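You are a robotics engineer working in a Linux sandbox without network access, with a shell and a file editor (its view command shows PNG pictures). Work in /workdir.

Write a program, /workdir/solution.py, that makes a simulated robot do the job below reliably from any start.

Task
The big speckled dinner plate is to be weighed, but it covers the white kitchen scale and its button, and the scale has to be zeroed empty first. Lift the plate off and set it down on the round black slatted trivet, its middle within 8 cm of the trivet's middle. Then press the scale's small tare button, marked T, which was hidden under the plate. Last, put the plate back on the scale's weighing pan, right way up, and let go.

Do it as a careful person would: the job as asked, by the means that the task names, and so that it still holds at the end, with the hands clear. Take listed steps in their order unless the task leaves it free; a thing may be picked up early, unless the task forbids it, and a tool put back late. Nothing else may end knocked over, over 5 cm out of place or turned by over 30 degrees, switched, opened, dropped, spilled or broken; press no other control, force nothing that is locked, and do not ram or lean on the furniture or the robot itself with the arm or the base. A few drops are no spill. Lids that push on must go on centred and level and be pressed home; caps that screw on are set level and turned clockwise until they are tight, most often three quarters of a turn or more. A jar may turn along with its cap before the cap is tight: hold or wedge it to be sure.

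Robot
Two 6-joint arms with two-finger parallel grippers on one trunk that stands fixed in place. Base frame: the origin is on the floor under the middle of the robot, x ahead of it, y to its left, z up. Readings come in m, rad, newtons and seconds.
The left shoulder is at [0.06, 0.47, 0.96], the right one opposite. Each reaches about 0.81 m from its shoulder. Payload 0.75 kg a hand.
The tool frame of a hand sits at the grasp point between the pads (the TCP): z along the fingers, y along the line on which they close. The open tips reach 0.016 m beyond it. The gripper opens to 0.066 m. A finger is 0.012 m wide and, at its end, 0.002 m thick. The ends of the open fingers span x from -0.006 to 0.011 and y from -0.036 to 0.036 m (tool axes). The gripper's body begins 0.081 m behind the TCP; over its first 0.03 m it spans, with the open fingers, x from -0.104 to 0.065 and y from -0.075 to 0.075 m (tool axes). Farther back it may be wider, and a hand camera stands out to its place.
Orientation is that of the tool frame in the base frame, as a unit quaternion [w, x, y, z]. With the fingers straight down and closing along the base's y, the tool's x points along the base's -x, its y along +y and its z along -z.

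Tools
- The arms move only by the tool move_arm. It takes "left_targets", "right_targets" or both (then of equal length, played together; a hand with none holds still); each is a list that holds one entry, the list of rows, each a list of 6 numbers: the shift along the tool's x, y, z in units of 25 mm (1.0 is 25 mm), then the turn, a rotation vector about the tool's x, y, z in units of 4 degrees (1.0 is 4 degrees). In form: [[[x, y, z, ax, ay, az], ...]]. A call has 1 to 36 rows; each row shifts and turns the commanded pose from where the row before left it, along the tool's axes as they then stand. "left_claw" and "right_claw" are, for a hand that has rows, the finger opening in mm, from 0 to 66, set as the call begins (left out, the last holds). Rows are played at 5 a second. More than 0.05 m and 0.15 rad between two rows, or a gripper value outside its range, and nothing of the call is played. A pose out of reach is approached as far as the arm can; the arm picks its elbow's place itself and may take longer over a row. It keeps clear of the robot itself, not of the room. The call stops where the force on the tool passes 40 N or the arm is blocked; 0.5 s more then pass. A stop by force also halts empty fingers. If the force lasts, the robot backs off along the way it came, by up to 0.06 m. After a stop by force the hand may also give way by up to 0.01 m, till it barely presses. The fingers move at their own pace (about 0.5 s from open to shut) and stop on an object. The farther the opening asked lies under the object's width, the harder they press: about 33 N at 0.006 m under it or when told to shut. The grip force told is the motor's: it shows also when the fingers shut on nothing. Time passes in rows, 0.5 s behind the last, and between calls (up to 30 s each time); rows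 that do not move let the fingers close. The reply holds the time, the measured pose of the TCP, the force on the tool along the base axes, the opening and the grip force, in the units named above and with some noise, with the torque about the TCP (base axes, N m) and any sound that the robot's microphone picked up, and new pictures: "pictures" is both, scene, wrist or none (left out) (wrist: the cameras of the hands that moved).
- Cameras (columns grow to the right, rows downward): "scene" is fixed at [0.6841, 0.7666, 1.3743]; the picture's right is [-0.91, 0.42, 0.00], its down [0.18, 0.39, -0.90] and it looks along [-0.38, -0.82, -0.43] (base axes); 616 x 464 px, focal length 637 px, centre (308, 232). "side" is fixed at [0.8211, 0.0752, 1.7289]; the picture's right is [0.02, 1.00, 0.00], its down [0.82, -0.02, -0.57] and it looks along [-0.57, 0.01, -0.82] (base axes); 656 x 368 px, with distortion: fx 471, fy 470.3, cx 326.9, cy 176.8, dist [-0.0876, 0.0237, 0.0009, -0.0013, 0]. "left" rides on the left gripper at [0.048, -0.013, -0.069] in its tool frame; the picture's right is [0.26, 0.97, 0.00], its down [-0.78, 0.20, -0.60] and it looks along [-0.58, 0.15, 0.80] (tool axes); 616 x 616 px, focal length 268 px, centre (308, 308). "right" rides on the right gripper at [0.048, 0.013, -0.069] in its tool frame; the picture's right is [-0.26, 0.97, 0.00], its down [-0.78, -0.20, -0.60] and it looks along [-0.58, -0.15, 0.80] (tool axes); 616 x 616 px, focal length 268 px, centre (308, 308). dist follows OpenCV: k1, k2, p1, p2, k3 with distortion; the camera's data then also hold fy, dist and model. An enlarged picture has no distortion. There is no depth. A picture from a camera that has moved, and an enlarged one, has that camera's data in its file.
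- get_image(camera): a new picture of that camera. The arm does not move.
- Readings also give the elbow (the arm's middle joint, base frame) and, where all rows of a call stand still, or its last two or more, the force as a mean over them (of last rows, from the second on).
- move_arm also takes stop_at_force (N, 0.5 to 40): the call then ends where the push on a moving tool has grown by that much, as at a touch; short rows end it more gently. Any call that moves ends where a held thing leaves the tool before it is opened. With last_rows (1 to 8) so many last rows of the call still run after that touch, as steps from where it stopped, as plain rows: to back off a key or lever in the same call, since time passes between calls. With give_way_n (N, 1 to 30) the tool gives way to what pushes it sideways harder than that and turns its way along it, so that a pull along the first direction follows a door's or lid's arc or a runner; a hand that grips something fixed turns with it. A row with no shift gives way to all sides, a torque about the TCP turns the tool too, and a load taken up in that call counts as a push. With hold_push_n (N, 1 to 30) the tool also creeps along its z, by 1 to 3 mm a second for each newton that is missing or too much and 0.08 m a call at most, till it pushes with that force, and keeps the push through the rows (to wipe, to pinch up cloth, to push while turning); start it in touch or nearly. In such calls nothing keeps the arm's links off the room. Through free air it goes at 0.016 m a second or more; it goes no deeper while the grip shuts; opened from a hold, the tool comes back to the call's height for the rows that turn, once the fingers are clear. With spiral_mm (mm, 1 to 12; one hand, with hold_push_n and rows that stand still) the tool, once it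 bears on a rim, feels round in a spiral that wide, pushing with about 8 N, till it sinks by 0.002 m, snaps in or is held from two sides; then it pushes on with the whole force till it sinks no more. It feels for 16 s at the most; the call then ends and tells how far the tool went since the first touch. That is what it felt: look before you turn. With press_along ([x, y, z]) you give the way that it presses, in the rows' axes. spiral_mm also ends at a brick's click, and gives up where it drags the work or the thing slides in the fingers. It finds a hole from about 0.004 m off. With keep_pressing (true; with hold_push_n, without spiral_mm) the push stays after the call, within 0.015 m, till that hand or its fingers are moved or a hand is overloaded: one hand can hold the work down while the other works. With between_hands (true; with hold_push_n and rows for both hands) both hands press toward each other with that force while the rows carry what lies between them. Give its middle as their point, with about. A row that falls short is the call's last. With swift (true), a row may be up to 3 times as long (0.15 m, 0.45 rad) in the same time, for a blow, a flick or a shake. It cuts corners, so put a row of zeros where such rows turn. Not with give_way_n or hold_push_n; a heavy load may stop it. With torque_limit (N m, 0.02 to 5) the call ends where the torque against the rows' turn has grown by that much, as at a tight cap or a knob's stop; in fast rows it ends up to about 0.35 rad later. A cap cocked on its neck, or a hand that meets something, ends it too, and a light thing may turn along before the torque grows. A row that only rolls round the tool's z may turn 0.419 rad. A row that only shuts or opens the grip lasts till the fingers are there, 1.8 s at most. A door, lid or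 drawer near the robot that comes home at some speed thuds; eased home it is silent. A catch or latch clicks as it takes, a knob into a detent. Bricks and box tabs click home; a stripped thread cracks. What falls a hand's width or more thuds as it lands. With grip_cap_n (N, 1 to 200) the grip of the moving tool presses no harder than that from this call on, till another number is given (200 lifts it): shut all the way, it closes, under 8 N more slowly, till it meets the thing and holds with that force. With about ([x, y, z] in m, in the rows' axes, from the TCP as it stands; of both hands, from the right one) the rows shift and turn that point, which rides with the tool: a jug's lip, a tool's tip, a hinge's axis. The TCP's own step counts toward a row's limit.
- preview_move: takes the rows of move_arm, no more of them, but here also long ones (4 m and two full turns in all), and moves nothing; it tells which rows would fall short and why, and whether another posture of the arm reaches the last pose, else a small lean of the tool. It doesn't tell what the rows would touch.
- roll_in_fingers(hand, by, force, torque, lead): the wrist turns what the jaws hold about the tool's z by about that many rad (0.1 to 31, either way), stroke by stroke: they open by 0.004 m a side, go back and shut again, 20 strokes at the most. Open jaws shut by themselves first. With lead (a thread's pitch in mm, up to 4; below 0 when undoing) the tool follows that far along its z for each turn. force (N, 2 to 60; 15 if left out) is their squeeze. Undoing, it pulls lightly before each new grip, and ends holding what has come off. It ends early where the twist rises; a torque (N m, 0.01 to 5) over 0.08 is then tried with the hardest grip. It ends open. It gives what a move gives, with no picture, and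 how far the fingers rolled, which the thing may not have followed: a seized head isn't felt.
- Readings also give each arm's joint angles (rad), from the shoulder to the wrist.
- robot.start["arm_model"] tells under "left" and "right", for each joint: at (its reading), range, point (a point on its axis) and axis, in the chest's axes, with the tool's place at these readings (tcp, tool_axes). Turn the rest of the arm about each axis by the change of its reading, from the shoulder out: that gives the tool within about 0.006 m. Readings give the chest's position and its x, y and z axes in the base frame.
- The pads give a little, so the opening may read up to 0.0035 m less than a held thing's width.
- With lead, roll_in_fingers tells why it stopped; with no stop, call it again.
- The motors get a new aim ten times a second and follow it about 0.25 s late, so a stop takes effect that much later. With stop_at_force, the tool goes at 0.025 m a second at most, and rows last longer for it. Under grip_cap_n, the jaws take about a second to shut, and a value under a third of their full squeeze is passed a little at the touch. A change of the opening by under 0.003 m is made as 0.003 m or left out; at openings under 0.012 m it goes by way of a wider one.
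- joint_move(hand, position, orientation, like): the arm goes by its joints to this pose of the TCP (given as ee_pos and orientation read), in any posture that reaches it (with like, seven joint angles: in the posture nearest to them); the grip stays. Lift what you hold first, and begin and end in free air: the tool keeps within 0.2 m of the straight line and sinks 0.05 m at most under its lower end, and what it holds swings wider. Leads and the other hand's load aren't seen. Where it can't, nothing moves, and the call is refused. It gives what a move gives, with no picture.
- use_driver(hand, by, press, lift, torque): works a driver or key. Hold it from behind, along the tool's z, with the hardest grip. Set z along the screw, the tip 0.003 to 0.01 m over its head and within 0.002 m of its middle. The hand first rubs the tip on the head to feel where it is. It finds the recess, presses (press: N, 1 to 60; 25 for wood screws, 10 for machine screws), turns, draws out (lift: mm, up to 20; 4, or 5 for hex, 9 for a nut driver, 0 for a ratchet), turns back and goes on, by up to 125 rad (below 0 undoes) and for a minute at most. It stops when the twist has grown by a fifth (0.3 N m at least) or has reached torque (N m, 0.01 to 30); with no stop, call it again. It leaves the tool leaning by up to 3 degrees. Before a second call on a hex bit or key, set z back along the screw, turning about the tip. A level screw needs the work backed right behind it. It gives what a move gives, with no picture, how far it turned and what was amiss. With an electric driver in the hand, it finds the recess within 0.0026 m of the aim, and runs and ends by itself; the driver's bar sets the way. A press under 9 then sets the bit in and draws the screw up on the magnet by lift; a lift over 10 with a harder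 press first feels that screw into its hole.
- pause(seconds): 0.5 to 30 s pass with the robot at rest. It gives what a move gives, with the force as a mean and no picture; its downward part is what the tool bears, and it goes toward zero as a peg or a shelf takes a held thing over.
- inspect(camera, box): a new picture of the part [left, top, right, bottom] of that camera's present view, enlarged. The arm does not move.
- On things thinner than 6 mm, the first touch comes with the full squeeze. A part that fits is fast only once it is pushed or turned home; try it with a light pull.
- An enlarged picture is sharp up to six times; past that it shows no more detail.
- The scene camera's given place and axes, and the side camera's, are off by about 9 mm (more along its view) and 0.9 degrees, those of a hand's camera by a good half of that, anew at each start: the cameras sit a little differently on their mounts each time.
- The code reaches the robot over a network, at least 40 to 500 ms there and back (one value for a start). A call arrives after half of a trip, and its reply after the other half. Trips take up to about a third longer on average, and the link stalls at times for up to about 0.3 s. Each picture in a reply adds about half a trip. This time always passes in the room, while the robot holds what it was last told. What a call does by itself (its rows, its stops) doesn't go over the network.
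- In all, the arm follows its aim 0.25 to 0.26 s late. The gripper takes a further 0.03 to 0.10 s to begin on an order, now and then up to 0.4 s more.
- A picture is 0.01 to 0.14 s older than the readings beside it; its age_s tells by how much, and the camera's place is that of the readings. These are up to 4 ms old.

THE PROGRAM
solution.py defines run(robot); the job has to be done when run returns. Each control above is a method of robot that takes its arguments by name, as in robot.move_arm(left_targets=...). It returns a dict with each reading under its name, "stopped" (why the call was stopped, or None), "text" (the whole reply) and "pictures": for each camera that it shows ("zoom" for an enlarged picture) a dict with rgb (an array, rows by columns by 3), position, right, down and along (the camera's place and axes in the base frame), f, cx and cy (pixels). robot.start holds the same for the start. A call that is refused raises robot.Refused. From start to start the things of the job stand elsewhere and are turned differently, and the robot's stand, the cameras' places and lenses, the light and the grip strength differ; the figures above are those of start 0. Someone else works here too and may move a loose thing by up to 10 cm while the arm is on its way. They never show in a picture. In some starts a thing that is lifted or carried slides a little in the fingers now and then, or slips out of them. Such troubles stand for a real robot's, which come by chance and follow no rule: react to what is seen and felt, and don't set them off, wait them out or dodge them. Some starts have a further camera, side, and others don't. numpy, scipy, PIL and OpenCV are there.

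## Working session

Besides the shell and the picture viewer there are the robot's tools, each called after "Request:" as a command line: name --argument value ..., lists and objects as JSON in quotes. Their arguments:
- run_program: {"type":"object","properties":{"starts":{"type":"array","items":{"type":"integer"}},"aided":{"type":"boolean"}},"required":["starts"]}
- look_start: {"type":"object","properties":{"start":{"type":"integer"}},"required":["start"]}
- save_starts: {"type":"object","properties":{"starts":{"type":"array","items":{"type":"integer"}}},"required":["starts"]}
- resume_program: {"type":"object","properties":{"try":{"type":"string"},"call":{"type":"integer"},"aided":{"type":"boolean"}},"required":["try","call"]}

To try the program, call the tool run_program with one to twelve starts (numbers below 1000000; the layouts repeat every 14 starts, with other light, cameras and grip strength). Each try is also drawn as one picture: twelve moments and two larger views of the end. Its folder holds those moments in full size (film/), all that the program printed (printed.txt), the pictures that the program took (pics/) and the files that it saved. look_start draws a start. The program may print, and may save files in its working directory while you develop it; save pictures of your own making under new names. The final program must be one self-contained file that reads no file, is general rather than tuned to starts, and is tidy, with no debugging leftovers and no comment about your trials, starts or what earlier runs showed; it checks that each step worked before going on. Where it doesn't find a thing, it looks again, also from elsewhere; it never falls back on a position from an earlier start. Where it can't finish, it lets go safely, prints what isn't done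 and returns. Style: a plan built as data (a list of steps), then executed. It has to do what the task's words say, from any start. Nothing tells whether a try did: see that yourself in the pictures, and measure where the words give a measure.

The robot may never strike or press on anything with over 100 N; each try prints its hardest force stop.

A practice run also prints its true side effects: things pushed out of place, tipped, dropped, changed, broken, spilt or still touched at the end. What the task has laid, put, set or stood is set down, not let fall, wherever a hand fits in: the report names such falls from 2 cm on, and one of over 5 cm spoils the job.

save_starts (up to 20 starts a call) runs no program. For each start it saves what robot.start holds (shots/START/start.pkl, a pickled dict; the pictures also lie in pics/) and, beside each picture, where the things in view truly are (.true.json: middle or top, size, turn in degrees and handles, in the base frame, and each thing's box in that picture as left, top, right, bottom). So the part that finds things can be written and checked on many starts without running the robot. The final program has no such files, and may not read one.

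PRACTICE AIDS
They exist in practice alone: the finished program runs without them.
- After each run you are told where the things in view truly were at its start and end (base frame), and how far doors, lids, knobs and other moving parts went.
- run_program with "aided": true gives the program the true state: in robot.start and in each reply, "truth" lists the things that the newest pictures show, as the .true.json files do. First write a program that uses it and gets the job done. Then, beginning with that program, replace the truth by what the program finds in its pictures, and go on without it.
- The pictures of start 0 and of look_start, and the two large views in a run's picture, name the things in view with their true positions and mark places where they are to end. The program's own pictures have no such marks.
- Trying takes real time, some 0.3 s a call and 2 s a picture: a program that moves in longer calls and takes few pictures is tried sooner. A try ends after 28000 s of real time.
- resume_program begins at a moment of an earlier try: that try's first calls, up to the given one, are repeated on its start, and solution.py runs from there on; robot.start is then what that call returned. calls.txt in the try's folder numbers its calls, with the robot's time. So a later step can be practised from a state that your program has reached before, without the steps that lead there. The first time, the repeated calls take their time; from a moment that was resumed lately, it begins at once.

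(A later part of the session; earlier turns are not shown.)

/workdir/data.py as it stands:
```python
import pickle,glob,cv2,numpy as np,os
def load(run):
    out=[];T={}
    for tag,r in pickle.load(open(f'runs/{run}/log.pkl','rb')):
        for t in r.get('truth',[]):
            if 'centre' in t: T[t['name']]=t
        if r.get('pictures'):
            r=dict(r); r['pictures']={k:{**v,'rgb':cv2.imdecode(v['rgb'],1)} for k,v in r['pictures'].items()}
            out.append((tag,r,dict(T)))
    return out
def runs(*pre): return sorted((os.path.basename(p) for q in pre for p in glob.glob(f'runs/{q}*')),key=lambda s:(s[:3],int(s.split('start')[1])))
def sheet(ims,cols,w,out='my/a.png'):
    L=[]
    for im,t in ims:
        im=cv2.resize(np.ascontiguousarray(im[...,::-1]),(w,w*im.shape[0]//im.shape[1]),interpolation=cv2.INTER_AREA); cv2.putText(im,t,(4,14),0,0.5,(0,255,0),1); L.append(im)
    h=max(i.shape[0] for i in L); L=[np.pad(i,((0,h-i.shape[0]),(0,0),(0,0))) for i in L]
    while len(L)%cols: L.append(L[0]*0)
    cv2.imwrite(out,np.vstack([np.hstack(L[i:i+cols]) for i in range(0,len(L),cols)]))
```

```bash
cd /workdir && cat src/c_vision.py
```

```text
# ---------------------------------------------------------------- seeing

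class View:
    """A picture with the camera that took it."""

    def __init__(self, picture):
        self.rgb = picture["rgb"].astype(np.float32)
        self.position = np.array(picture["position"], float)
        self.axes = turn(rotvec(np.column_stack([picture[k] for k in ("right", "down", "along")])))
        self.focal = picture["f"]
        self.centre = np.array([picture["cx"], picture["cy"]]) - 0.5
        self.gray = cv2.GaussianBlur(cv2.cvtColor(self.rgb, cv2.COLOR_RGB2GRAY), (0, 0), 0.8)
        self.white = np.percentile(self.gray, 98)

    def project(self, points):
        local = (points - self.position) @ self.axes
        return local[..., :2] / np.maximum(local[..., 2:], 1e-3) * self.focal + self.centre

    def at(self, image, points):
        return sample(image, self.project(points))


def sample(image, pixels):
    """Values of the image at these pixels, nan outside it."""
    return map_coordinates(image, [pixels[..., 1], pixels[..., 0]], order=1, cval=np.nan)


def best_apart(poses, scores, count, apart=0.03):
    """The best-scoring poses, no two of them close together."""
    picked, scores = [], scores.copy()
    while len(picked) < count and scores.max() > 0:
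        picked.append(poses[scores.argmax()])
        scores[np.linalg.norm(poses[:, :2] - picked[-1][:2], axis=1) < apart] = 0
    return picked


def search_white(view, outline, centres, turns, count):
    """Rough poses at which the outline is white inside and darker outside."""
    poses, scores = [], []
    for angles in turns:
        ring = placed(np.r_[0, 0, 0, angles], outline[::3])
        inner = view.at(view.gray, centres[:, None] + 0.88 * ring)
        outer = view.at(view.gray, centres[:, None] + 1.12 * ring)
        core = view.at(view.gray, centres[:, None] + 0.45 * ring[::5])
        edge = np.clip(np.nan_to_num(inner - outer) / (0.25 * view.white), 0, 1)
        scores.append((edge * (inner > 0.6 * view.white)).mean(1) * (core > 0.6 * view.white).mean(1))
        poses.append(np.column_stack([centres, np.tile(angles, (len(centres), 1))]))
    return best_apart(np.vstack(poses), np.concatenate(scores), count)


def fit_outline(view, outline, start, leeway, reaches, dark=False):
    """Fit an outline to the edges near it. Gives the pose and the share that lies on an edge.

    The thing is lighter than what is around it, or darker if dark is set. The leeway says how
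    far each part of the pose may differ from the start; the reaches are in pixels.
    """
    pose, stiffness = np.array(start, float), np.diag(np.array(leeway) ** -2.0)
    for reach in reaches:
        pixels = view.project(placed(pose, outline))
        normals = unit((np.roll(pixels, -1, 0) - np.roll(pixels, 1, 0)) @ [[0, -1], [1, 0]])
        normals *= np.sign(np.sum(normals * (pixels - pixels.mean(0)))) * (-1 if dark else 1)
        steps = span(reach + 1, 0.25)
        values = sample(view.gray, pixels[:, None] + normals[:, None] * steps[:, None])
        drops = np.nan_to_num(values[:, :-8] - values[:, 8:]) * (values[:, :-8] > 0.45 * view.white)
        strong = drops > np.maximum(0.05 * view.white, 0.35 * drops.max(1, keepdims=True))
        peaks = strong[:, 1:-1] & (drops[:, 1:-1] >= np.maximum(drops[:, :-2], drops[:, 2:]))
        seen = peaks.any(1)
        edges = pixels + normals * steps[peaks.argmax(1) + 5][:, None]

        def misses(p):
            return np.sum((view.project(placed(p, outline)) - edges) * normals, 1)[seen]

        for tolerance in np.geomspace(reach / 2, max(0.6, reach / 8), 6):
            miss = misses(pose)
            slopes = np.array([(misses(pose + d) - miss) / 1e-5 for d in 1e-5 * np.eye(6)])
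            weighted = slopes / (1 + (miss / tolerance) ** 2) ** 2
            pose -= np.linalg.solve(weighted @ slopes.T + stiffness,
                                    weighted @ miss + stiffness @ (pose - start))
    return pose, np.sum(abs(misses(pose)) < 1.0) / len(outline)


def find_discs(view, expected, reach, rise, tilt):
    """Poses at which a white disc of the dinner plate's size fits the picture, best first.

    They differ from the expected pose by at most reach sideways, rise in height and tilt in degrees.
    """
    centres = expected[:3] + grid(span(reach, 0.012), span(reach, 0.012), span(rise / 2, rise / 2))
    ahead = unit((expected[:3] - view.position)[:2])
    turns = [expected[3:] + np.radians(a) * np.array([-ahead[1], ahead[0], 0]) for a in (-5, 0, 5)]
    fits = [fit_outline(view, RIM, start, [0.05, 0.05, 0.03, 0.15, 0.15, 1e-3], (14, 10, 6, 3, 2))
            for start in [expected] + search_white(view, RIM, centres, turns, 6)]
    return [pose for pose, share in sorted(fits, key=lambda fit: -fit[1])
            if share > 0.4 and gap(pose, expected) < 1.5 * reach
            and abs(pose[2] - expected[2]) < rise and tilt_of(pose - expected) < tilt]


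def refit_rim(view, pose, ahead):
    """The rim as seen from close by, where it is expected within about 2 cm; or None."""
    starts = [pose + np.r_[along * ahead + up * UP, 0, 0, 0]
              for along in (-0.01, 0, 0.01) for up in span(0.018, 0.006)]
    fits = [fit_outline(view, RIM, start, [0.004] * 3 + [0.004, 0.004, 1e-3], (12, 6, 3, 2))
            for start in starts]
    pose, share = max(fits, key=lambda fit: fit[1])
    return pose if share > 0.22 else None


def find_trivet(view):
    """Middle of the trivet's top, or None: a colourless ring with slats on the reddish counter."""
    step = 0.0025
    xs, ys = np.arange(0.1, 0.8, step), np.arange(-0.55, 0.55, step)
    colour = cv2.GaussianBlur(view.rgb, (0, 0), 1.0) + 8
    redness = np.log(colour[..., 0] / colour[..., 1:].mean(2))
    top = np.nan_to_num(view.at(redness, grid(xs, ys, [SUPPORT_Z - 0.002]))).reshape(len(xs), -1)
    top = np.clip((cv2.GaussianBlur(top, (0, 0), 4) - top) / 0.03, -1, 1).astype(np.float32)
    side = span(0.1, step)
    x, y = np.meshgrid(side, side, indexing="ij")
    radius = np.hypot(x, y)
    best, best_match = None, 0.35
    for angle in np.radians(np.arange(0, 180, 5)):
        slats = (x * np.cos(angle) + y * np.sin(angle) + BAR_WIDTH / 2) % SLAT_PITCH < BAR_WIDTH
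        bars = ((slats | (radius > TRIVET_RADIUS - BAR_WIDTH)) & (radius < TRIVET_RADIUS)).astype(np.float32)
        pattern = cv2.GaussianBlur(bars, (0, 0), 0.8) - cv2.GaussianBlur(bars, (0, 0), 4)
        pattern /= abs(pattern).sum()
        _, match, _, (col, row) = cv2.minMaxLoc(cv2.matchTemplate(top, pattern, cv2.TM_CCORR))
        if match > best_match:
            best, best_match = level(xs[row] + 0.1, ys[col] + 0.1, SUPPORT_Z), match
    return best


def button_contrast(view, centres):
    """How much darker than the white round it a button at each of these places would be."""
    ring = CIRCLE[::6] * BUTTON_RADIUS
    inner = view.at(view.gray, centres[:, None] + 0.8 * ring)
    outer = view.at(view.gray, centres[:, None] + 1.25 * ring)
    return np.clip(np.nan_to_num(1 - inner / outer) * (outer > 0.4 * view.white), -0.5, 0.5).mean(1) * 2


def find_button(view, around, reach):
    """Middle of the round dark tare button near this point and at its height, or None."""
    centres = around + grid(span(reach, 0.001), span(reach, 0.001), [0])
    contrast = button_contrast(view, centres)
    if contrast.max() < 0.6:
        return None
    return centres[contrast > contrast.max() - 0.03].mean(0)


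def find_scale(view, around, reach, leeway):
    """Pose of the bare scale's top, or None. Its button tells front from back."""
    centres = grid(around[0] + span(reach, 0.012), around[1] + span(reach, 0.012), [around[2]])
    turns = [(0, 0, yaw) for yaw in np.radians(np.arange(-90, 90, 10))]
    fits = [fit_outline(view, SCALE_OUTLINE, start, leeway, (16, 10, 6, 3, 2))
            for start in search_white(view, SCALE_OUTLINE, centres, turns, 4)]
    for pose, share in sorted(fits, key=lambda fit: -fit[1]):
        for pose in (pose, pose + [0, 0, 0, 0, 0, np.pi]):
            if share > 0.4 and find_button(view, placed(pose, BUTTON_ON_SCALE), 0.01) is not None:
                return pose
    return None


def camera_offset(view, position, axes, opening):
    """How far a hand's camera truly sits from its given place (tool axes), from its open fingers."""
    edges = [((5.0, 2.1, 15.5), (9.9, 12.0, -8.0), 14), ((4.3, 0.3, 16.0), (-3.6, 0.3, 16.0), 6),
             ((-5.7, 0.4, 13.7), (-14.8, 2.9, -12.0), 14)]          # a fingertip's outline, mm

    def on_both_fingers(points):
        points = points / 1000 + [0, opening / 2, 0]
        return position + np.vstack([points, points * [1, -1, 1]]) @ axes.T

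    outline = on_both_fingers(np.vstack([np.linspace(a, b, n) for a, b, n in edges]))
    further = on_both_fingers(np.vstack([np.linspace(a, b, n) + 0.01 * np.subtract(b, a) for a, b, n in edges]))
    inside = on_both_fingers(np.tile([0.0, 4.0, 2.0], (len(outline) // 2, 1)))
    pixels = view.project(outline)
    normals = unit((view.project(further) - pixels) @ [[0, -1], [1, 0]])
    normals *= np.sign(np.sum(normals * (pixels - view.project(inside)), 1))[:, None]

    def contrasts(image, offsets, width):
        pixels = view.project(outline - (offsets @ axes.T)[:, None])
        return np.nan_to_num(sample(image, pixels + width * normals) - sample(image, pixels - width * normals))

    rough = grid(*[span(0.016, 0.001)] * 3)
    contrast = contrasts(cv2.GaussianBlur(np.log(view.gray + 15), (0, 0), 1.5), rough, 2.5)
    fine = rough[np.clip(contrast, -0.3, 0.6).mean(1).argmax()] + grid(*[span(0.0012, 0.0002)] * 3)
    contrast = contrasts(view.gray, fine, 1.2)
    return fine[(contrast / (abs(contrast).max(0) + 10)).mean(1).argmax()]
```

```bash
cd /workdir && cat src/d_arm.py
```

```text
# ---------------------------------------------------------------- moving

# Reading minus command of each joint (rad) as it turns forward and as it turns back.
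FRICTION_LAG = np.array([[-4, 4, 0, 2, -2, -4], [3, 40, 14, 7, 6, 3]]) / 1000
PLATE_LAG = np.array([[0, 7, 0, 9, 4, 0], [0, 13, 3, 11, 6, 0]]) / 1000
LAG_BY_REACH = np.array([[0, 28, 0, 0, 0, 0], [0, 112, 0, 0, 0, 0]]) / 1000     # for each metre beyond 0.5
JOINTS = [0, 1, 3, 4, 5, 6]
STILL = [[0.0] * 6]


def row_between(start, end):
    """The row that leads from one pose (position, axes) to another."""
    return np.r_[start[1].T @ (end[0] - start[0]) / 0.025, np.degrees(rotvec(start[1].T @ end[1])) / 4]


class Arm:
    """One arm. Its joints trail their command, so a path is commanded ahead by their lag."""

    def __init__(self, robot, side):
        self.robot, self.side = robot, side
        self.model = {k: np.array(robot.start["arm_model"][side][k]) for k in ("at", "point", "axis", "tcp")}
        self.shoulder = self.model["point"][1] + robot.start["chest position"]
        self.lags = {False: FRICTION_LAG.copy(), True: FRICTION_LAG + PLATE_LAG}
        self.loaded = False
        self.camera_offset = np.zeros(3)
        self.read(robot.start)
        self.command = self.position, self.axes

    def read(self, reply):
        self.reply = reply
        self.position = np.array(reply[self.side + "_ee_pos"])
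        self.axes = Rotation.from_quat(np.roll(reply[self.side + "_orientation"], -1)).as_matrix()
        self.joints = np.array(reply[self.side + "_joint angles"])[JOINTS]
        self.opening = reply[self.side + "_grip_width"]

    def look(self):
        view = View(self.robot.get_image(camera=self.side)["pictures"][self.side])
        view.position += self.axes @ self.camera_offset
        return view

    def jacobian(self, joints):
        axes, shift, lines = np.eye(3), np.zeros(3), []
        for angle, i in zip(joints, JOINTS):
            point, axis = self.model["point"][i], unit(self.model["axis"][i])
            lines.append((axes @ point + shift, axes @ axis))
            step = turn(axis * (angle - self.model["at"][i]))
            axes, shift = axes @ step, shift + axes @ (point - step @ point)
        tcp = axes @ self.model["tcp"] + shift
        return np.array([np.r_[np.cross(axis, tcp - point), axis] for point, axis in lines]).T

    def joint_change(self, joints, start, end):
        twist = np.r_[end[0] - start[0], rotvec(end[1] @ start[1].T)]
        jacobian = self.jacobian(joints)
        return np.linalg.solve(jacobian.T @ jacobian + 1e-5 * np.eye(6), jacobian.T @ twist)

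    def lag(self):
        return self.joint_change(self.joints, self.command, (self.position, self.axes))

    def rows_to(self, position, axes):
        """Rows that take the command to this pose in a straight line."""
        row = row_between(self.command, (position, axes))
        count = int(max(1, np.ceil(np.linalg.norm(row[:3]) / 1.8), np.ceil(np.linalg.norm(row[3:]) / 2)))
        swing, self.command = np.radians(4 * row[3:]), (position, axes)
        return [(np.r_[turn(-swing * i / count) @ row[:3], row[3:]] / count).tolist() for i in range(count)]

    def can_reach(self, poses):
        rows = [row_between(*pair).tolist() for pair in zip([self.command, *poses], poses)]
        return "fall short" not in self.robot.preview_move(**{self.side + "_targets": [rows]})["text"]

    def play(self, rows, opening=None, **options):
        """Play the rows. Gives why the arm did not get to their end, or None."""
        if opening is not None:
            options[self.side + "_claw"] = opening * 1000
        for first in range(0, len(rows), 36):
            self.read(self.robot.move_arm(**{self.side + "_targets": [rows[first:first + 36]]}, **options))
            if self.reply["stopped"] or "out of reach" in self.reply["text"]:
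                return self.reply["stopped"] or "the pose is out of reach"
        return None

    def swing_to(self, position, axes, posture):
        """Go by the joints; afterwards the command is known to be exactly this pose."""
        orientation = np.roll(Rotation.from_matrix(axes).as_quat(), 1)
        self.read(self.robot.joint_move(hand=self.side, position=position.tolist(),
                                        orientation=orientation.tolist(), like=posture))
        self.command = position, axes

    def rest(self):
        """Set the command to where the hand is, as is needed after a stop."""
        self.command = self.position, self.axes
        with suppress(self.robot.Refused):
            self.swing_to(self.position, self.axes, self.reply[self.side + "_joint angles"])

    def move(self, position, axes=None, step=0.025, opening=None, free=True):
        """Move the hand itself along a straight line. In free air, learn the joints' lag from it."""
        axes = self.axes if axes is None else axes
        shift, swing = position - self.position, rotvec(axes @ self.axes.T)
        count = int(max(1, np.ceil(np.linalg.norm(shift) / step), np.ceil(np.linalg.norm(swing) / (4 * step))))
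        lag, before = self.lag(), self.joints
        joints, pose, rows = before, (self.position, self.axes), []
        for share in np.arange(1, count + 1) / count:
            onward = self.position + share * shift, turn(share * swing) @ self.axes
            change = self.joint_change(joints, pose, onward)
            joints, pose = joints + change, onward
            lags = self.lags[self.loaded] + LAG_BY_REACH * (gap(pose[0], self.shoulder) - 0.5)
            full = np.where(change > 0, lags[0], lags[1])
            lag = full + (lag - full) * np.exp(-abs(change) / 0.002)
            trail = self.jacobian(joints) @ lag
            rows += self.rows_to(pose[0] - trail[:3], turn(-trail[3:]) @ pose[1])
        stopped = self.play(rows + STILL, opening)
        if stopped:
            self.rest()
            raise Trouble(f"the {self.side} arm stopped: {stopped}")
        if free:
            sliding = (abs(lag - full) < 0.001) & (abs(self.joints - before) > 0.003)
            surplus = np.clip(self.lag() - lags, -0.025, 0.025)
            telling = np.array([sliding & (change > 0) | (surplus[0] < 0), sliding & (change < 0) | (surplus[1] > 0)])
            self.lags[self.loaded] += 0.7 * surplus * telling

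    def settle(self, position, axes=None, within=0.003, **options):
        """Move, and trim till the hand is there."""
        axes = self.axes if axes is None else axes
        for _ in range(4):
            self.move(position, axes, **options)
            if np.linalg.norm(self.position - position) < within:
                return
        if np.linalg.norm(self.position - position) > 2 * within:
            raise Trouble(f"the {self.side} hand does not get to its place")

    def grip(self, opening, rows=3):
        self.play(STILL * rows, opening)


class Observer:
    """The camera of the idle hand. It is levelled on the resting plate, as its own tilt is unsure."""

    def __init__(self, arm):
        self.arm, self.righting, self.rise = arm, np.eye(3), 0.0
        view = View(arm.reply["pictures"][arm.side])
        self.mount, self.mount_axes = arm.axes.T @ (view.position - arm.position), arm.axes.T @ view.axes

    def aim(self, place, right_end, left_end):
        """From this place, put both ends of the work area in the clear part of the picture."""
        rays = unit(np.array([right_end[:3], left_end[:3]]) - place) @ self.righting
        camera = Rotation.align_vectors(rays, unit(np.array([[-0.4, -0.53, 1], [0.4, -0.53, 1]])))[0]
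        axes = camera.as_matrix() @ self.mount_axes.T
        self.arm.move(place - axes @ self.mount, axes, step=0.035, free=False)

    def look(self):
        view = self.arm.look()
        view.axes, view.position = self.righting @ view.axes, view.position + self.rise * UP
        return view

    def level_on(self, view, plate, within):
        """Correct the camera so that this plate lies flat on a support, if its height fits that."""
        righting = turn([-plate[3], -plate[4], 0])
        centre = view.position + righting @ (plate[:3] - view.position)
        if abs(centre[2] - RIM_Z) > within:
            return None
        self.righting, self.rise = righting @ self.righting, self.rise + RIM_Z - centre[2]
        return level(centre[0], centre[1], RIM_Z)

    def first_sight(self, expected, reach):
        """Find the plate on its support and level on it. Smaller crockery seems to lie much lower."""
        view = self.look()
        plates = (self.level_on(view, pose, 0.03) for pose in find_discs(view, expected, reach, 0.06, 10))
        return next((plate for plate in plates if plate is not None), None)
```

```bash
cd /workdir && cat src/e_job.py
```

```text
# ---------------------------------------------------------------- the job

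VIEWPOINTS = np.array([[0.31, -0.19, 1.28], [0.27, -0.15, 1.27], [0.33, -0.27, 1.31], [0.24, -0.24, 1.33]])
WORK_AREA = np.array([[0.44, -0.15, SUPPORT_Z], [0.44, 0.20, SUPPORT_Z]])
ANYWHERE = level(0.45, 0.05, RIM_Z)                      # middle of a search over the whole counter
SIDE_POSTURE = [1.1, 0.0, 0.0, 2.4, 1.6, -0.8, 0.4]      # forearm rolled so that the jaws close vertically
GRASP_PITCH, CARRY_PITCH, PRESS_PITCH = np.radians([24, 13, 60])
WIDE, AROUND_RIM, LOOSE, EMPTY, SHUT = 0.066, 0.024, 0.014, 0.0006, 0.0
RIM_IN_JAWS = np.array([0.0, 0.006, -0.015])             # the rim's edge in tool axes, before shutting
FINGERTIP = np.array([0.0, 0.0, 0.016])
CARRY_CLEARANCE = 0.017
FLAT = 3.5                                               # degrees
ON_COUNTER = [0.05, 0.05, 0.002, 0.005, 0.005, 0.3]      # leeway of the scale's pose


def hand_axes(yaw, pitch):
    """Fingers along this heading and pitched down, one above the other, the camera on the right."""
    along = np.cos(pitch) * heading(yaw) - np.sin(pitch) * UP
    right = heading(yaw - np.pi / 2)
    return np.column_stack([right, np.cross(along, right), along])


def underside(plate):
    """Height of the lowest point of the plate."""
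    return min(placed(plate, CIRCLE * FOOT_RADIUS - PLATE_HEIGHT * UP)[:, 2].min(),
               placed(plate, RIM)[:, 2].min() - 0.004)


class Job:
    """The actions. Things' poses are the observer's; link leads from there to the hand's readings."""

    def __init__(self, robot):
        self.hand, self.observer = Arm(robot, "left"), Observer(Arm(robot, "right"))
        self.plate = self.trivet = self.scale = None
        self.link, self.scale_link = np.zeros(3), None
        self.yaw, self.upright, self.uphill = 0.0, np.eye(3), np.zeros(3)
        self.view = None
        self.ready = self.at_rim = self.tared = False

    # Looking

    def survey(self):
        for place in VIEWPOINTS:
            self.observer.aim(place, *WORK_AREA)
            plate = self.observer.first_sight(ANYWHERE, 0.36)
            trivet = find_trivet(self.observer.look()) if plate is not None else None
            if trivet is None:
                continue
            self.observer.aim(place, *sorted([trivet, plate], key=lambda pose: pose[1]))
            self.plate, self.trivet = self.observer.first_sight(plate, 0.12), trivet
            if self.plate is not None:
                self.scale = self.plate - PLATE_HEIGHT * np.r_[UP, 0, 0, 0]
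                return
        raise Trouble("the plate and the trivet are not in sight")

    def watch(self, what, find, insist=True):
        """Find something with the observer; if it must be seen, from other viewpoints too."""
        for place in [None, *VIEWPOINTS]:
            if place is not None:
                self.observer.aim(place, *WORK_AREA)
            self.view = self.observer.look()
            found = find(self.view)
            if found is not None or not insist:
                return found
        raise Trouble(f"the {what} is not in sight")

    def see_plate(self):
        def find(view):
            poses = find_discs(view, self.plate, 0.05, 0.04, 15) or find_discs(view, ANYWHERE, 0.4, 0.04, 22)
            return next((pose for pose in poses if pose[2] > COUNTER_Z + 0.01), None)

        self.plate = self.watch("plate", find)

    def see_scale(self):
        """Update the scale's pose. Where the plate hides it, it is where it was last seen."""
        scale = self.watch("scale", lambda view: find_scale(view, self.scale, 0.15, ON_COUNTER),
                           insist=gap(self.plate, self.scale) > 0.16)
        self.scale = self.scale if scale is None else scale

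    def see_trivet(self):
        """Update the trivet's pose. Where the plate hides it, it is where it was last seen."""
        trivet = self.watch("trivet", find_trivet, insist=gap(self.plate, self.trivet) > 0.16)
        self.trivet = self.trivet if trivet is None else trivet

    def trivet_place(self):
        """A little toward the robot, which leaves room for the fingers, and clear of the scale.

        A trivet well in front of the scale may have a foot beyond the counter's edge and would
        tip that way, so there the plate goes a little past its middle.
        """
        trivet = find_trivet(self.view)
        self.trivet = self.trivet if trivet is None else trivet
        inward = np.clip(self.scale[0] - 0.035 - self.trivet[0], -0.012, 0.009)
        aside = np.clip(0.24 - gap(self.trivet, self.scale), 0, 0.008) * unit((self.trivet - self.scale)[:3])
        return self.trivet[:3] + [inward, 0, 0] + aside + self.uphill

    def pan_place(self):
        return placed(self.scale, PAN_ON_SCALE - [0.005, 0, 0])

    def plate_rests_at(self, middle, within):
        self.see_plate()
        flat = tilt_of(self.plate) < FLAT and abs(self.plate[2] - RIM_Z) < 0.009
        return flat and gap(self.plate, middle) < within and not self.at_rim

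    def plate_on_trivet(self):
        """If the plate leans, the next go sets it down farther uphill."""
        rests = self.plate_rests_at(self.trivet, 0.045)
        if tilt_of(self.plate) > FLAT and gap(self.plate, self.trivet) < 0.05:
            self.uphill = self.uphill + 0.012 * unit(np.array([-self.plate[4], self.plate[3], 0]))
        return rests

    def plate_on_pan(self):
        return self.plate_rests_at(placed(self.scale, PAN_ON_SCALE), 0.02)

    # The hand

    def heading_for(self, centre):
        """A heading from which the arm can take a plate there, with its wrist well bent."""
        centre, shoulder = np.r_[centre[:2], RIM_Z] + self.link, self.hand.shoulder
        best = np.arctan2(centre[1] - shoulder[1], centre[0] - shoulder[0]) + np.radians(30)
        for yaw in sorted(np.radians(np.arange(-70, 25, 5)), key=lambda yaw: abs(yaw - best)):
            ahead, axes = heading(yaw), hand_axes(yaw, GRASP_PITCH)
            poses = [(centre - 0.085 * ahead + 0.05 * UP, hand_axes(yaw, CARRY_PITCH)), (centre - 0.1 * ahead, axes),
                     (centre - 0.17 * ahead + 0.02 * UP, axes), (centre - 0.205 * ahead + 0.11 * UP, axes)]
            if gap(centre - 0.29 * ahead, shoulder) < 0.545 and self.hand.can_reach(poses):
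                return yaw
        raise Trouble("the place is out of the arm's reach")

    def ready_hand(self):
        """Turn the hand sideways and calibrate its camera on the fingertips, with the plate behind them."""
        hand = self.hand
        place, axes = self.plate[:3] + [-0.085, -0.03, 0.145], hand_axes(*np.radians([-15, 52]))
        for detour in ([0, 0, 0], [0, 0.03, 0.03], [0.02, 0.06, 0.08]):
            with suppress(hand.robot.Refused):
                hand.swing_to(place + detour, axes, SIDE_POSTURE)
                break
        else:
            raise Trouble("the arm finds no way to turn the hand sideways")
        hand.move(place, axes, opening=WIDE)
        hand.grip(WIDE, 1)
        hand.camera_offset = np.zeros(3)
        hand.camera_offset = camera_offset(hand.look(), hand.position, hand.axes, hand.opening)
        rims = find_discs(hand.look(), self.plate, 0.08, 0.05, 12)
        self.link = (rims[0] - self.plate)[:3] if rims else self.link
        self.ready = True

    def reach_rim(self):
        """Bring the open jaws round the near rim, finding the rim anew as they come closer."""
        hand = self.hand
        self.see_plate()
        seen, self.yaw = self.plate, self.heading_for(self.plate)
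        ahead, expected = heading(self.yaw), seen + np.r_[self.link, 0, 0, 0]
        hand.settle(expected[:3] - 0.19 * ahead + 0.11 * UP, hand_axes(self.yaw, GRASP_PITCH), 0.012, opening=WIDE)
        rims = find_discs(hand.look(), expected, 0.08, 0.05, 12)
        if not rims:
            raise Trouble("the hand does not see the plate")
        rim = rims[0]
        self.upright = turn(np.r_[(rim - seen)[3:5], 0])
        axes = self.upright @ turn(ahead * (ahead[:2] @ seen[3:5])) @ hand_axes(self.yaw, GRASP_PITCH)

        def short_of_rim(distance):
            return placed(rim, -PLATE_RADIUS * ahead) - axes @ RIM_IN_JAWS - distance * axes[:, 2]

        hand.move(short_of_rim(0.085) + 0.01 * UP, axes, opening=AROUND_RIM)
        for distance in (0.066, 0.044):
            hand.settle(short_of_rim(distance), axes, 0.004, step=0.012)
            rim = refit_rim(hand.look(), rim, ahead)
            if rim is None:
                raise Trouble("the plate is not where it was")
        self.see_plate()
        if gap(self.plate, seen) > 0.008:
            raise Trouble("the plate has moved")
        self.link = rim[:3] - self.plate[:3]
        self.scale_link = self.link if self.scale_link is None else self.scale_link
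        hand.settle(short_of_rim(0.036), axes, 0.0025, step=0.008)
        self.at_rim = True
        lowest = short_of_rim(0.0)[2] + COUNTER_Z + PLATE_HEIGHT - self.near_edge()[2]     # fingertip on the counter
        for distance in (0.02, 0.0):
            hand.move(np.maximum(short_of_rim(distance), [-1, -1, lowest]), axes, step=0.008, free=distance > 0)

    def holds_plate(self):
        """The thin rim barely parts the jaws, so they count as empty only if the plate lies on something."""
        if self.hand.opening < EMPTY:
            self.see_plate()
            self.hand.loaded = underside(self.plate) > SUPPORT_Z + 0.008
        return self.hand.loaded

    def check_hold(self):
        if not self.holds_plate():
            raise Trouble("the plate is not in the fingers")

    def near_edge(self):
        return placed(self.plate, -PLATE_RADIUS * heading(self.yaw))

    def lift_plate(self):
        hand = self.hand
        hand.grip(SHUT, 4)
        hand.loaded = True
        self.check_hold()
        height = SUPPORT_Z + CARRY_CLEARANCE + 0.045 - self.near_edge()[2]
        hand.settle(hand.position + height * UP, self.upright @ hand_axes(self.yaw, CARRY_PITCH), 0.006, step=0.01)
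        self.check_hold()
        ahead = heading(self.yaw)
        self.plate = self.plate + np.r_[(height - 0.02) * UP, -0.17 * ahead[1], 0.17 * ahead[0], 0]
        self.see_plate()

    def steer(self, centre, yaw):
        """Move the held plate's middle to this place, its underside a little above the supports."""
        hand, swing = self.hand, turn(UP * (yaw - self.yaw))
        centre = np.r_[centre, self.plate[2] + SUPPORT_Z + CARRY_CLEARANCE - underside(self.plate)]
        lever = (self.plate[:3] - self.near_edge()) * (1 + RIM_IN_JAWS[2] / PLATE_RADIUS)
        self.link = hand.position + lever - self.plate[:3]
        self.yaw, self.upright = yaw, swing @ self.upright @ swing.T
        self.plate = np.r_[centre, swing @ self.plate[3:]]
        hand.move(centre + self.link - swing @ lever, self.upright @ hand_axes(yaw, CARRY_PITCH), step=0.016)
        self.check_hold()

    def carry_plate(self, place):
        """Carry it low along the counter's front, clear of the crockery behind, to above the place.

        It goes in short stages, since the plate may slide in the fingers and the place may be moved.
        """
        for _ in range(14):
            goal = place()
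            if gap(self.plate, goal) < 0.007:
                return
            across = goal[1] - self.plate[1]
            share = 1 / (abs(across) // 0.1 + 1)
            lane = goal[0] if abs(across) < 0.04 else min(goal[0], self.scale[0] - 0.03)
            self.steer([lane, self.plate[1] + share * across], self.yaw + share * (self.heading_for(goal) - self.yaw))
            self.see_plate()
        raise Trouble("the plate does not get to its place")

    def lower_plate(self):
        """Lower till the plate's far side bears, then ease its near side down on the lower finger."""
        hand, hanging = self.hand, tilt_of(self.plate)
        touching = hand.position - (underside(self.plate) - SUPPORT_Z) * UP
        for beyond in (0.006, 0.012, 0.018, 0.026):
            hand.move(touching - beyond * UP, self.upright @ hand_axes(self.yaw, CARRY_PITCH),
                      step=0.005, free=False)
            self.check_hold()
            self.see_plate()
            if tilt_of(self.plate) < hanging - 0.8:
                break
            hanging = max(hanging, tilt_of(self.plate))
        rim_z = underside(self.plate) + PLATE_HEIGHT
        edge = hand.position + hand.axes @ [0.0, -0.004, RIM_IN_JAWS[2]] - (self.near_edge()[2] - rim_z) * UP
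        axes = self.upright @ hand_axes(self.yaw, GRASP_PITCH)
        hand.grip(LOOSE, 2)
        hand.loaded = False
        self.plate = level(self.plate[0], self.plate[1], rim_z)
        hand.move(edge - axes @ RIM_IN_JAWS, axes, step=0.005, free=False)

    def leave_rim(self):
        """Draw the jaws off the rim along its slope, then up and away. Empty jaws stay shut."""
        hand = self.hand
        if hand.opening >= EMPTY:
            hand.grip(AROUND_RIM, 2)
        start, axes = hand.position, hand.axes
        back = -(self.upright @ hand_axes(self.yaw, np.radians(19)))[:, 2]
        for distance in (0.008, 0.018, 0.032, 0.055):
            hand.move(start + distance * back, axes, step=0.008)
        self.at_rim = False
        hand.move(hand.position + 0.02 * back + 0.08 * UP, axes)

    def reach_button(self):
        """Bring the shut fingertips just above the tare button."""
        hand, axes = self.hand, hand_axes(np.radians(-10), PRESS_PITCH)
        expected = self.scale + np.r_[self.scale_link, 0, 0, 0]
        hand.settle(placed(expected, BUTTON_ON_SCALE) + [0.0, 0.04, 0.14], axes, 0.015, opening=WIDE)
        scale = find_scale(hand.look(), expected, 0.06, [0.05, 0.05, 0.03, 0.1, 0.1, 0.3])
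        if scale is None:
            raise Trouble("the hand does not see the bare scale")
        button = placed(scale, BUTTON_ON_SCALE)
        for height in (0.05, 0.03):
            hand.settle(button + height * UP - axes @ FINGERTIP, axes, 0.004, opening=SHUT)
            button = find_button(hand.look(), button, 0.016)
            if button is None:
                raise Trouble("the button is not where it was")
        hand.settle(button + 0.014 * UP - axes @ FINGERTIP, axes, 0.002, step=0.006)

    def press_button(self):
        hand = self.hand
        down = np.r_[hand.command[1].T @ -UP / 0.025, 0, 0, 0]
        hand.play([(0.003 * down).tolist()] * 14, stop_at_force=12)
        clicked = "click" in hand.reply["text"]
        hand.play([(0.003 * down).tolist()] * 4 + STILL * 2)
        clicked |= "click" in hand.reply["text"]
        hand.play([(-0.025 * down).tolist()] * 5)
        hand.rest()
        self.tared = clicked

    def clear_hand(self):
        hand = self.hand
        if self.at_rim:
            self.leave_rim()
        position = np.r_[hand.position[:2], max(hand.position[2], RIM_Z + self.link[2] + 0.12)]
        hand.move(position)
        hand.grip(WIDE, 1)

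    def let_go(self):
        """After trouble: set down whatever is held, and take the hand clear."""
        if self.hand.loaded:
            self.hand.grip(SHUT, 2)
            if self.holds_plate():
                self.see_plate()
                self.lower_plate()
        self.clear_hand()


def make_plan(job):
    """The steps in their order: the aim, the actions that reach it, and the check that they did."""
    def move_plate(place):
        return [job.reach_rim, job.lift_plate, partial(job.carry_plate, place), job.lower_plate, job.leave_rim]

    return [
        Step("find the plate and the trivet", [job.survey, job.ready_hand], lambda: job.ready),
        Step("set the plate down on the trivet", [job.see_trivet, *move_plate(job.trivet_place)],
             job.plate_on_trivet),
        Step("press the tare button", [job.see_scale, job.reach_button, job.press_button], lambda: job.tared),
        Step("put the plate back on the pan", [job.see_scale, *move_plate(job.pan_place), job.clear_hand],
             job.plate_on_pan),
    ]


def attempt(robot, job, step):
    """One go at a step. Tells whether its aim is reached."""
    try:
        try:
            for action in step.actions:
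                action()
        except (Trouble, robot.Refused) as trouble:
            print(f"While trying to {step.aim}: {trouble}")
            job.let_go()
        return step.check()
    except (Trouble, robot.Refused) as trouble:
        print(f"After trying to {step.aim}: {trouble}")
        return False


def run(robot):
    job = Job(robot)
    plan = make_plan(job)
    for number, step in enumerate(plan):
        if not any(attempt(robot, job, step) for _ in range(5)):
            print("Not done: " + "; ".join(step.aim for step in plan[number:]))
            return
    print("Done: the plate is back on the zeroed scale.")
```

```bash
cd /workdir && cat src/z_dev.py src/x_drop.py; cat lg.sh rep.py shown.py
```

```text
# ======== development wrapper
import pickle, sys, time, traceback
np.set_printoptions(precision=4, suppress=True, linewidth=220)
_LOG = []
def LOG(*a):
    with open("dev.txt", "a") as f: print(*a, file=f)
class Spy:
    def __init__(s, robot): s._r = robot; s.start = robot.start; s.Refused = robot.Refused; s.n = 0; s.T = {}
    def __getattr__(s, name):
        def call(**kw):
            r = getattr(s._r, name)(**kw); s.n += 1
            f = sys._getframe(1); names = []
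            while f is not None:
                if isinstance(f.f_locals.get("self"), Job): names.append(f.f_code.co_name)
                f = f.f_back
            tag = ">".join(n for n in names[::-1] if n != "watch")
            side = kw.get("camera") or kw.get("hand") or ("left" if "left_targets" in kw else "right")
            tr = ""
            for t in r.get("truth", []):
                if "centre" in t and t["name"] in ("dinner plate", "trivet", "kitchen scale"):
                    v = (t["centre"], t.get("tilt"), t.get("yaw"))
                    if s.T.get(t["name"]) != v: tr += f" {t['name'].split()[-1]}={v}"
                    s.T[t["name"]] = v
            extra = [l for l in r["text"].split("\n") if l.startswith(("heard", "note")) or "out of reach" in l]
            if name == "preview_move": LOG(f"{s.n} {tag} PREVIEW {r['text'][:90]}")
            elif name == "get_image": LOG(f"{s.n} {tag} PIC {side}{tr}")
            else: LOG(f"{s.n} t={r['clock']:.1f} {tag} {side[0]} {r[side+'_ee_pos']} w={r[side+'_grip_width']} gf={r[side+'_grip_force']} F={r[side+'_ft_force']} {r['stopped'] or ''} {extra or ''}{tr}")
            q = dict(r)
            if "pictures" in q: q["pictures"] = {k: {**v, "rgb": cv2.imencode(".png", v["rgb"])[1]} for k, v in q["pictures"].items()}
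            q["n"] = s.n
            _LOG.append((tag, q))
            return r
        return call
_move = Arm.move
def _logged_move(self, position, axes=None, **kw):
    axes0 = self.axes if axes is None else axes
    _move(self, position, axes, **kw)
    if self.side == "left": LOG(f"      err={((self.position-position)*1000).round(1)} rot={np.degrees(rotvec(self.axes@axes0.T)).round(1)} lag={(self.lag()*1000).round()}")
Arm.move = _logged_move
def _spy_fn(name):
    fn = globals()[name]
    def w(*a, **k):
        out = fn(*a, **k); o = out[0] if isinstance(out, list) and out else out
        LOG(f"      {name} ->", o if o is None or len(o) < 6 else f"{o[:3]} {np.degrees(o[3:]).round(1)}"); return out
    globals()[name] = w
for _n in ("find_discs", "refit_rim", "find_trivet", "find_scale", "camera_offset"): _spy_fn(_n)
_run, _print = run, print
def print(*a, **k):
    _print(*a, **k)
    if "file" not in k: LOG("!!!!", *a)
def run(robot):
    try: _run(Spy(robot))
    finally: pickle.dump(_LOG, open("log.pkl", "wb"))


_steer = Job.steer
_count = [0]
def _dropping(self, centre, yaw):
    _steer(self, centre, yaw)
    _count[0] += 1
    when = 1 + int(abs(self.hand.robot.start["left_ft_force"][0] * 10 + self.hand.robot.start["left_ee_pos"][0] * 1e4)) % 6
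    if _count[0] == when:
        print("DROP at steer", when)
        h = self.hand; keep = h.lags[True].copy()
        h.play(h.rows_to(h.command[0] - 0.05 * h.command[1][:, 2], h.command[1]) + STILL * 2, 0.03)
        h.play(STILL * 3, 0.0)
        h.rest()
        raise Trouble("the left arm stopped: the thing left the fingers")
Job.steer = _dropping
#!/bin/bash
# lg.sh run from to [width]   (call numbers)
awk -v a=$2 -v b=$3 '/^[0-9]+ /{n=$1} n>=a&&n<=b' runs/$1/dev.txt | sed -E 's/ +/ /g; s/ F=\[[^]]*\]//; s/ lag=.*//; s/(carry_plate|lower_plate|lift_plate|reach_rim)>see_plate/\1>see/' | awk '/^ (err|find|refit)/{printf "%s",$0;next}{printf "\n%s",$0}' | cut -c1-${4:-210}; echo
import sys,re,glob,pickle,numpy as np
from data import runs
for run in runs(*sys.argv[1:]):
    L=open(f'runs/{run}/dev.txt').read().split('\n'); out=[]; last={}; gf=0; dl=None; tilt=0; zmax=0
    for l in L:
        m=re.match(r'(\d+) (?:t=\S+ )?(\S+)',l)
        if l.startswith('!!!!') and 'Done' not in l: out.append('!'+l[5:90])
        if not m: continue
        for name,c,t,y in re.findall(r'(plate|scale|trivet)=\(\[([^]]*)\], ([^,]*), ([^)]*)\)',l):
            c=np.array(eval(c)); y=float(y)
            if name=='plate':
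                tilt=max(tilt,float(t)); zmax=max(zmax,c[2])
                if name in last and not re.search('carry|lift|lower',m[2]) and np.linalg.norm(c-last[name][0])>0.0035: out.append(f'{m[1]}:{m[2][:12]}:plate{((c-last[name][0])*1000).round().astype(int).tolist()}')
            elif name in last and (np.linalg.norm(c-last[name][0])>0.0025 or abs(y-last[name][1])>1.5): out.append(f'{m[1]}:{m[2][:12]}:{name}{((c-last[name][0])*1000).round().astype(int).tolist()}{y-last[name][1]:+.0f}')
            last[name]=(c,y)
        h=re.search(r' l (\[[^]]*\]) w=(\S+)',l)
        if h and re.search('carry|lift',m[2]) and 'plate' in last and 'steer' in m[2]:
            d=np.linalg.norm(np.array(eval(h[1]))-last['plate'][0])
            if dl is not None and abs(d-dl)>0.005: out.append(f'{m[1]}:slid{(d-dl)*1000:+.0f}')
            dl=d
        elif h: dl=None
        g=re.search(r'gf=(\S+)',l)
        if g: gf=max(gf,float(g[1]))
        if 'stopped' in l and 'press_button' not in l: out.append(f'{m[1]}:STOP '+l[l.index('stopped'):][:80])
    n=re.findall(r'^(\d+) ','\n'.join(L),re.M)[-1]
    print(run,f'n={n} gf={gf:.0f} tilt={tilt:.0f} z={zmax}',' '.join(out))
import sys
from data import *
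# shown.py run cols width crop(y0:y1:x0:x1 or -) n n n
D={r['n']:(tag,r) for tag,r,T in load(sys.argv[1])}
c=[0,616,0,616] if sys.argv[4]=='-' else [int(v) for v in sys.argv[4].split(':')]
sheet([(list(D[int(n)][1]['pictures'].values())[0]['rgb'][c[0]:c[1],c[2]:c[3]],n+' '+D[int(n)][0]) for n in sys.argv[5:]],int(sys.argv[2]),int(sys.argv[3]))
```

```bash
cd /workdir && ls runs/017 && python rep.py 017 && grep -n "DROP" runs/017/*/dev.txt
```

```text
ls: cannot access 'runs/017': No such file or directory
```

```bash
cd /workdir && ls runs | tail -30 && python rep.py 017 && cat data.py
```

```text
014_start1004
014_start1005
014_start1006
014_start1007
014_start1008
014_start1009
014_start1010
014_start1011
014_start1012
015_start4
016_start1012
016_start1013
016_start1014
016_start1015
016_start1016
016_start1017
016_start1018
016_start1019
016_start1020
016_start1021
016_start1022
016_start1025
017_start1014
017_start26
017_start27
017_start28
017_start31
017_start32
017_start35
017_start38
017_start26 n=153 gf=26 tilt=14 z=0.972 !DROP at steer 2 !While trying to set the plate down on the trivet: the left arm stopped: the thing lef 51:reach_rim:plate[34, -28, -1] 52:reach_rim:plate[11, -9, 0] !While trying to set the plate down on the trivet: the plate is not where it was 78:slid+6
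017_start27 n=136 gf=34 tilt=8 z=0.977 45:leave_rim:plate[-4, 2, 0] 84:slid+7 !DROP at steer 6 !While trying to put the plate back on the pan: the left arm stopped: the thing left t
017_start28 n=88 gf=32 tilt=53 z=0.976 !DROP at steer 3 !While trying to set the plate down on the trivet: the left arm stopped: the thing lef 42:let_go>clear:plate[-8, 3, -1] 43:let_go>clear:plate[-9, 3, 2] 44:let_go>clear:plate[-13, 4, 2] 45:let_go>clear:plate[-22, 8, 1] 46:let_go>clear:plate[7775, -37282, -60945] 46:let_go>clear:trivet[0, -3, 0]+2 46:STOP stopped in row 5 (left hand): the held thing left the tool; the commanded pose i !After trying to set the plate down on the trivet: the left arm stopped: stopped in ro !While trying to set the plate down on the trivet: the hand does not see the plate 62:STOP stopped in row 4 (left hand): the force on the tool passed its limit at 40 N (th !While trying to set the plate down on the trivet: the left arm stopped: stopped in ro 73:STOP stopped in row 4 (left hand): the force on the tool passed its limit at 40 N (th !While trying to set the plate down on the trivet: the left arm stopped: stopped in ro 84:STOP stopped in row 4 (left hand): the force on the tool passed its limit at 40 N (th !While trying to set the plate down on the trivet: the left arm stopped: stopped in ro !Not done: set the plate down on the trivet; press the tare button; put the plate back
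017_start31 n=108 gf=25 tilt=13 z=0.972 !DROP at steer 3 !While trying to set the plate down on the trivet: the left arm stopped: the thing lef
017_start32 n=172 gf=33 tilt=11 z=0.987 !DROP at steer 3 !While trying to set the plate down on the trivet: the left arm stopped: the thing lef !After trying to set the plate down on the trivet: the plate is not in the fingers 46:reach_rim:plate[-2, 2, -8] 74:leave_rim:plate[-5, 4, 1] 76:leave_rim:plate[-3, 3, -2] !While trying to press the tare button: the left hand does not get to its place !While trying to put the plate back on the pan: the left hand does not get to its plac
017_start35 n=138 gf=24 tilt=15 z=0.971 !DROP at steer 3 !While trying to set the plate down on the trivet: the left arm stopped: the thing lef
017_start38 n=102 gf=34 tilt=7 z=0.977 !DROP at steer 3 !While trying to set the plate down on the trivet: the left arm stopped: the thing lef
017_start1014 n=90 gf=33 tilt=132 z=0.977 !DROP at steer 3 !While trying to set the plate down on the trivet: the left arm stopped: the thing lef 41:let_go>clear:plate[-6, 6, 0] 42:let_go>clear:plate[-8, 5, 2] 43:let_go>clear:plate[-12, 8, 1] 44:let_go>clear:plate[-20, 12, 3] 45:let_go>clear:plate[7743, -37315, -60959] 45:STOP stopped in row 5 (left hand): the held thing left the tool; the commanded pose i !After trying to set the plate down on the trivet: the left arm stopped: stopped in ro 54:STOP stopped in row 6 (left hand): the force on the tool passed its limit at 40 N (th !While trying to set the plate down on the trivet: the left arm stopped: stopped in ro 64:reach_rim:scale[1, 15, 34]+0 65:reach_rim:scale[3, -18, -34]-1 65:STOP stopped in row 4 (left hand): the force on the tool passed its limit at 40 N (th !While trying to set the plate down on the trivet: the left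 arm stopped: stopped in ro 75:STOP stopped in row 7 (left hand): the force on the tool passed its limit at 40 N (th !While trying to set the plate down on the trivet: the left arm stopped: stopped in ro !While trying to set the plate down on the trivet: the plate is not where it was !Not done: set the plate down on the trivet; press the tare button; put the plate back
import pickle,glob,cv2,numpy as np,os
def load(run):
    out=[];T={}
    for tag,r in pickle.load(open(f'runs/{run}/log.pkl','rb')):
        for t in r.get('truth',[]):
            if 'centre' in t: T[t['name']]=t
        if r.get('pictures'):
            r=dict(r); r['pictures']={k:{**v,'rgb':cv2.imdecode(v['rgb'],1)} for k,v in r['pictures'].items()}
            out.append((tag,r,dict(T)))
    return out
def runs(*pre): return sorted((os.path.basename(p) for q in pre for p in glob.glob(f'runs/{q}*')),key=lambda s:(s[:3],int(s.split('start')[1])))
def sheet(ims,cols,w,out='my/a.png'):
    L=[]
    for im,t in ims:
        im=cv2.resize(np.ascontiguousarray(im[...,::-1]),(w,w*im.shape[0]//im.shape[1]),interpolation=cv2.INTER_AREA); cv2.putText(im,t,(4,14),0,0.5,(0,255,0),1); L.append(im)
    h=max(i.shape[0] for i in L); L=[np.pad(i,((0,h-i.shape[0]),(0,0),(0,0))) for i in L]
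    while len(L)%cols: L.append(L[0]*0)
    cv2.imwrite(out,np.vstack([np.hstack(L[i:i+cols]) for i in range(0,len(L),cols)]))
```

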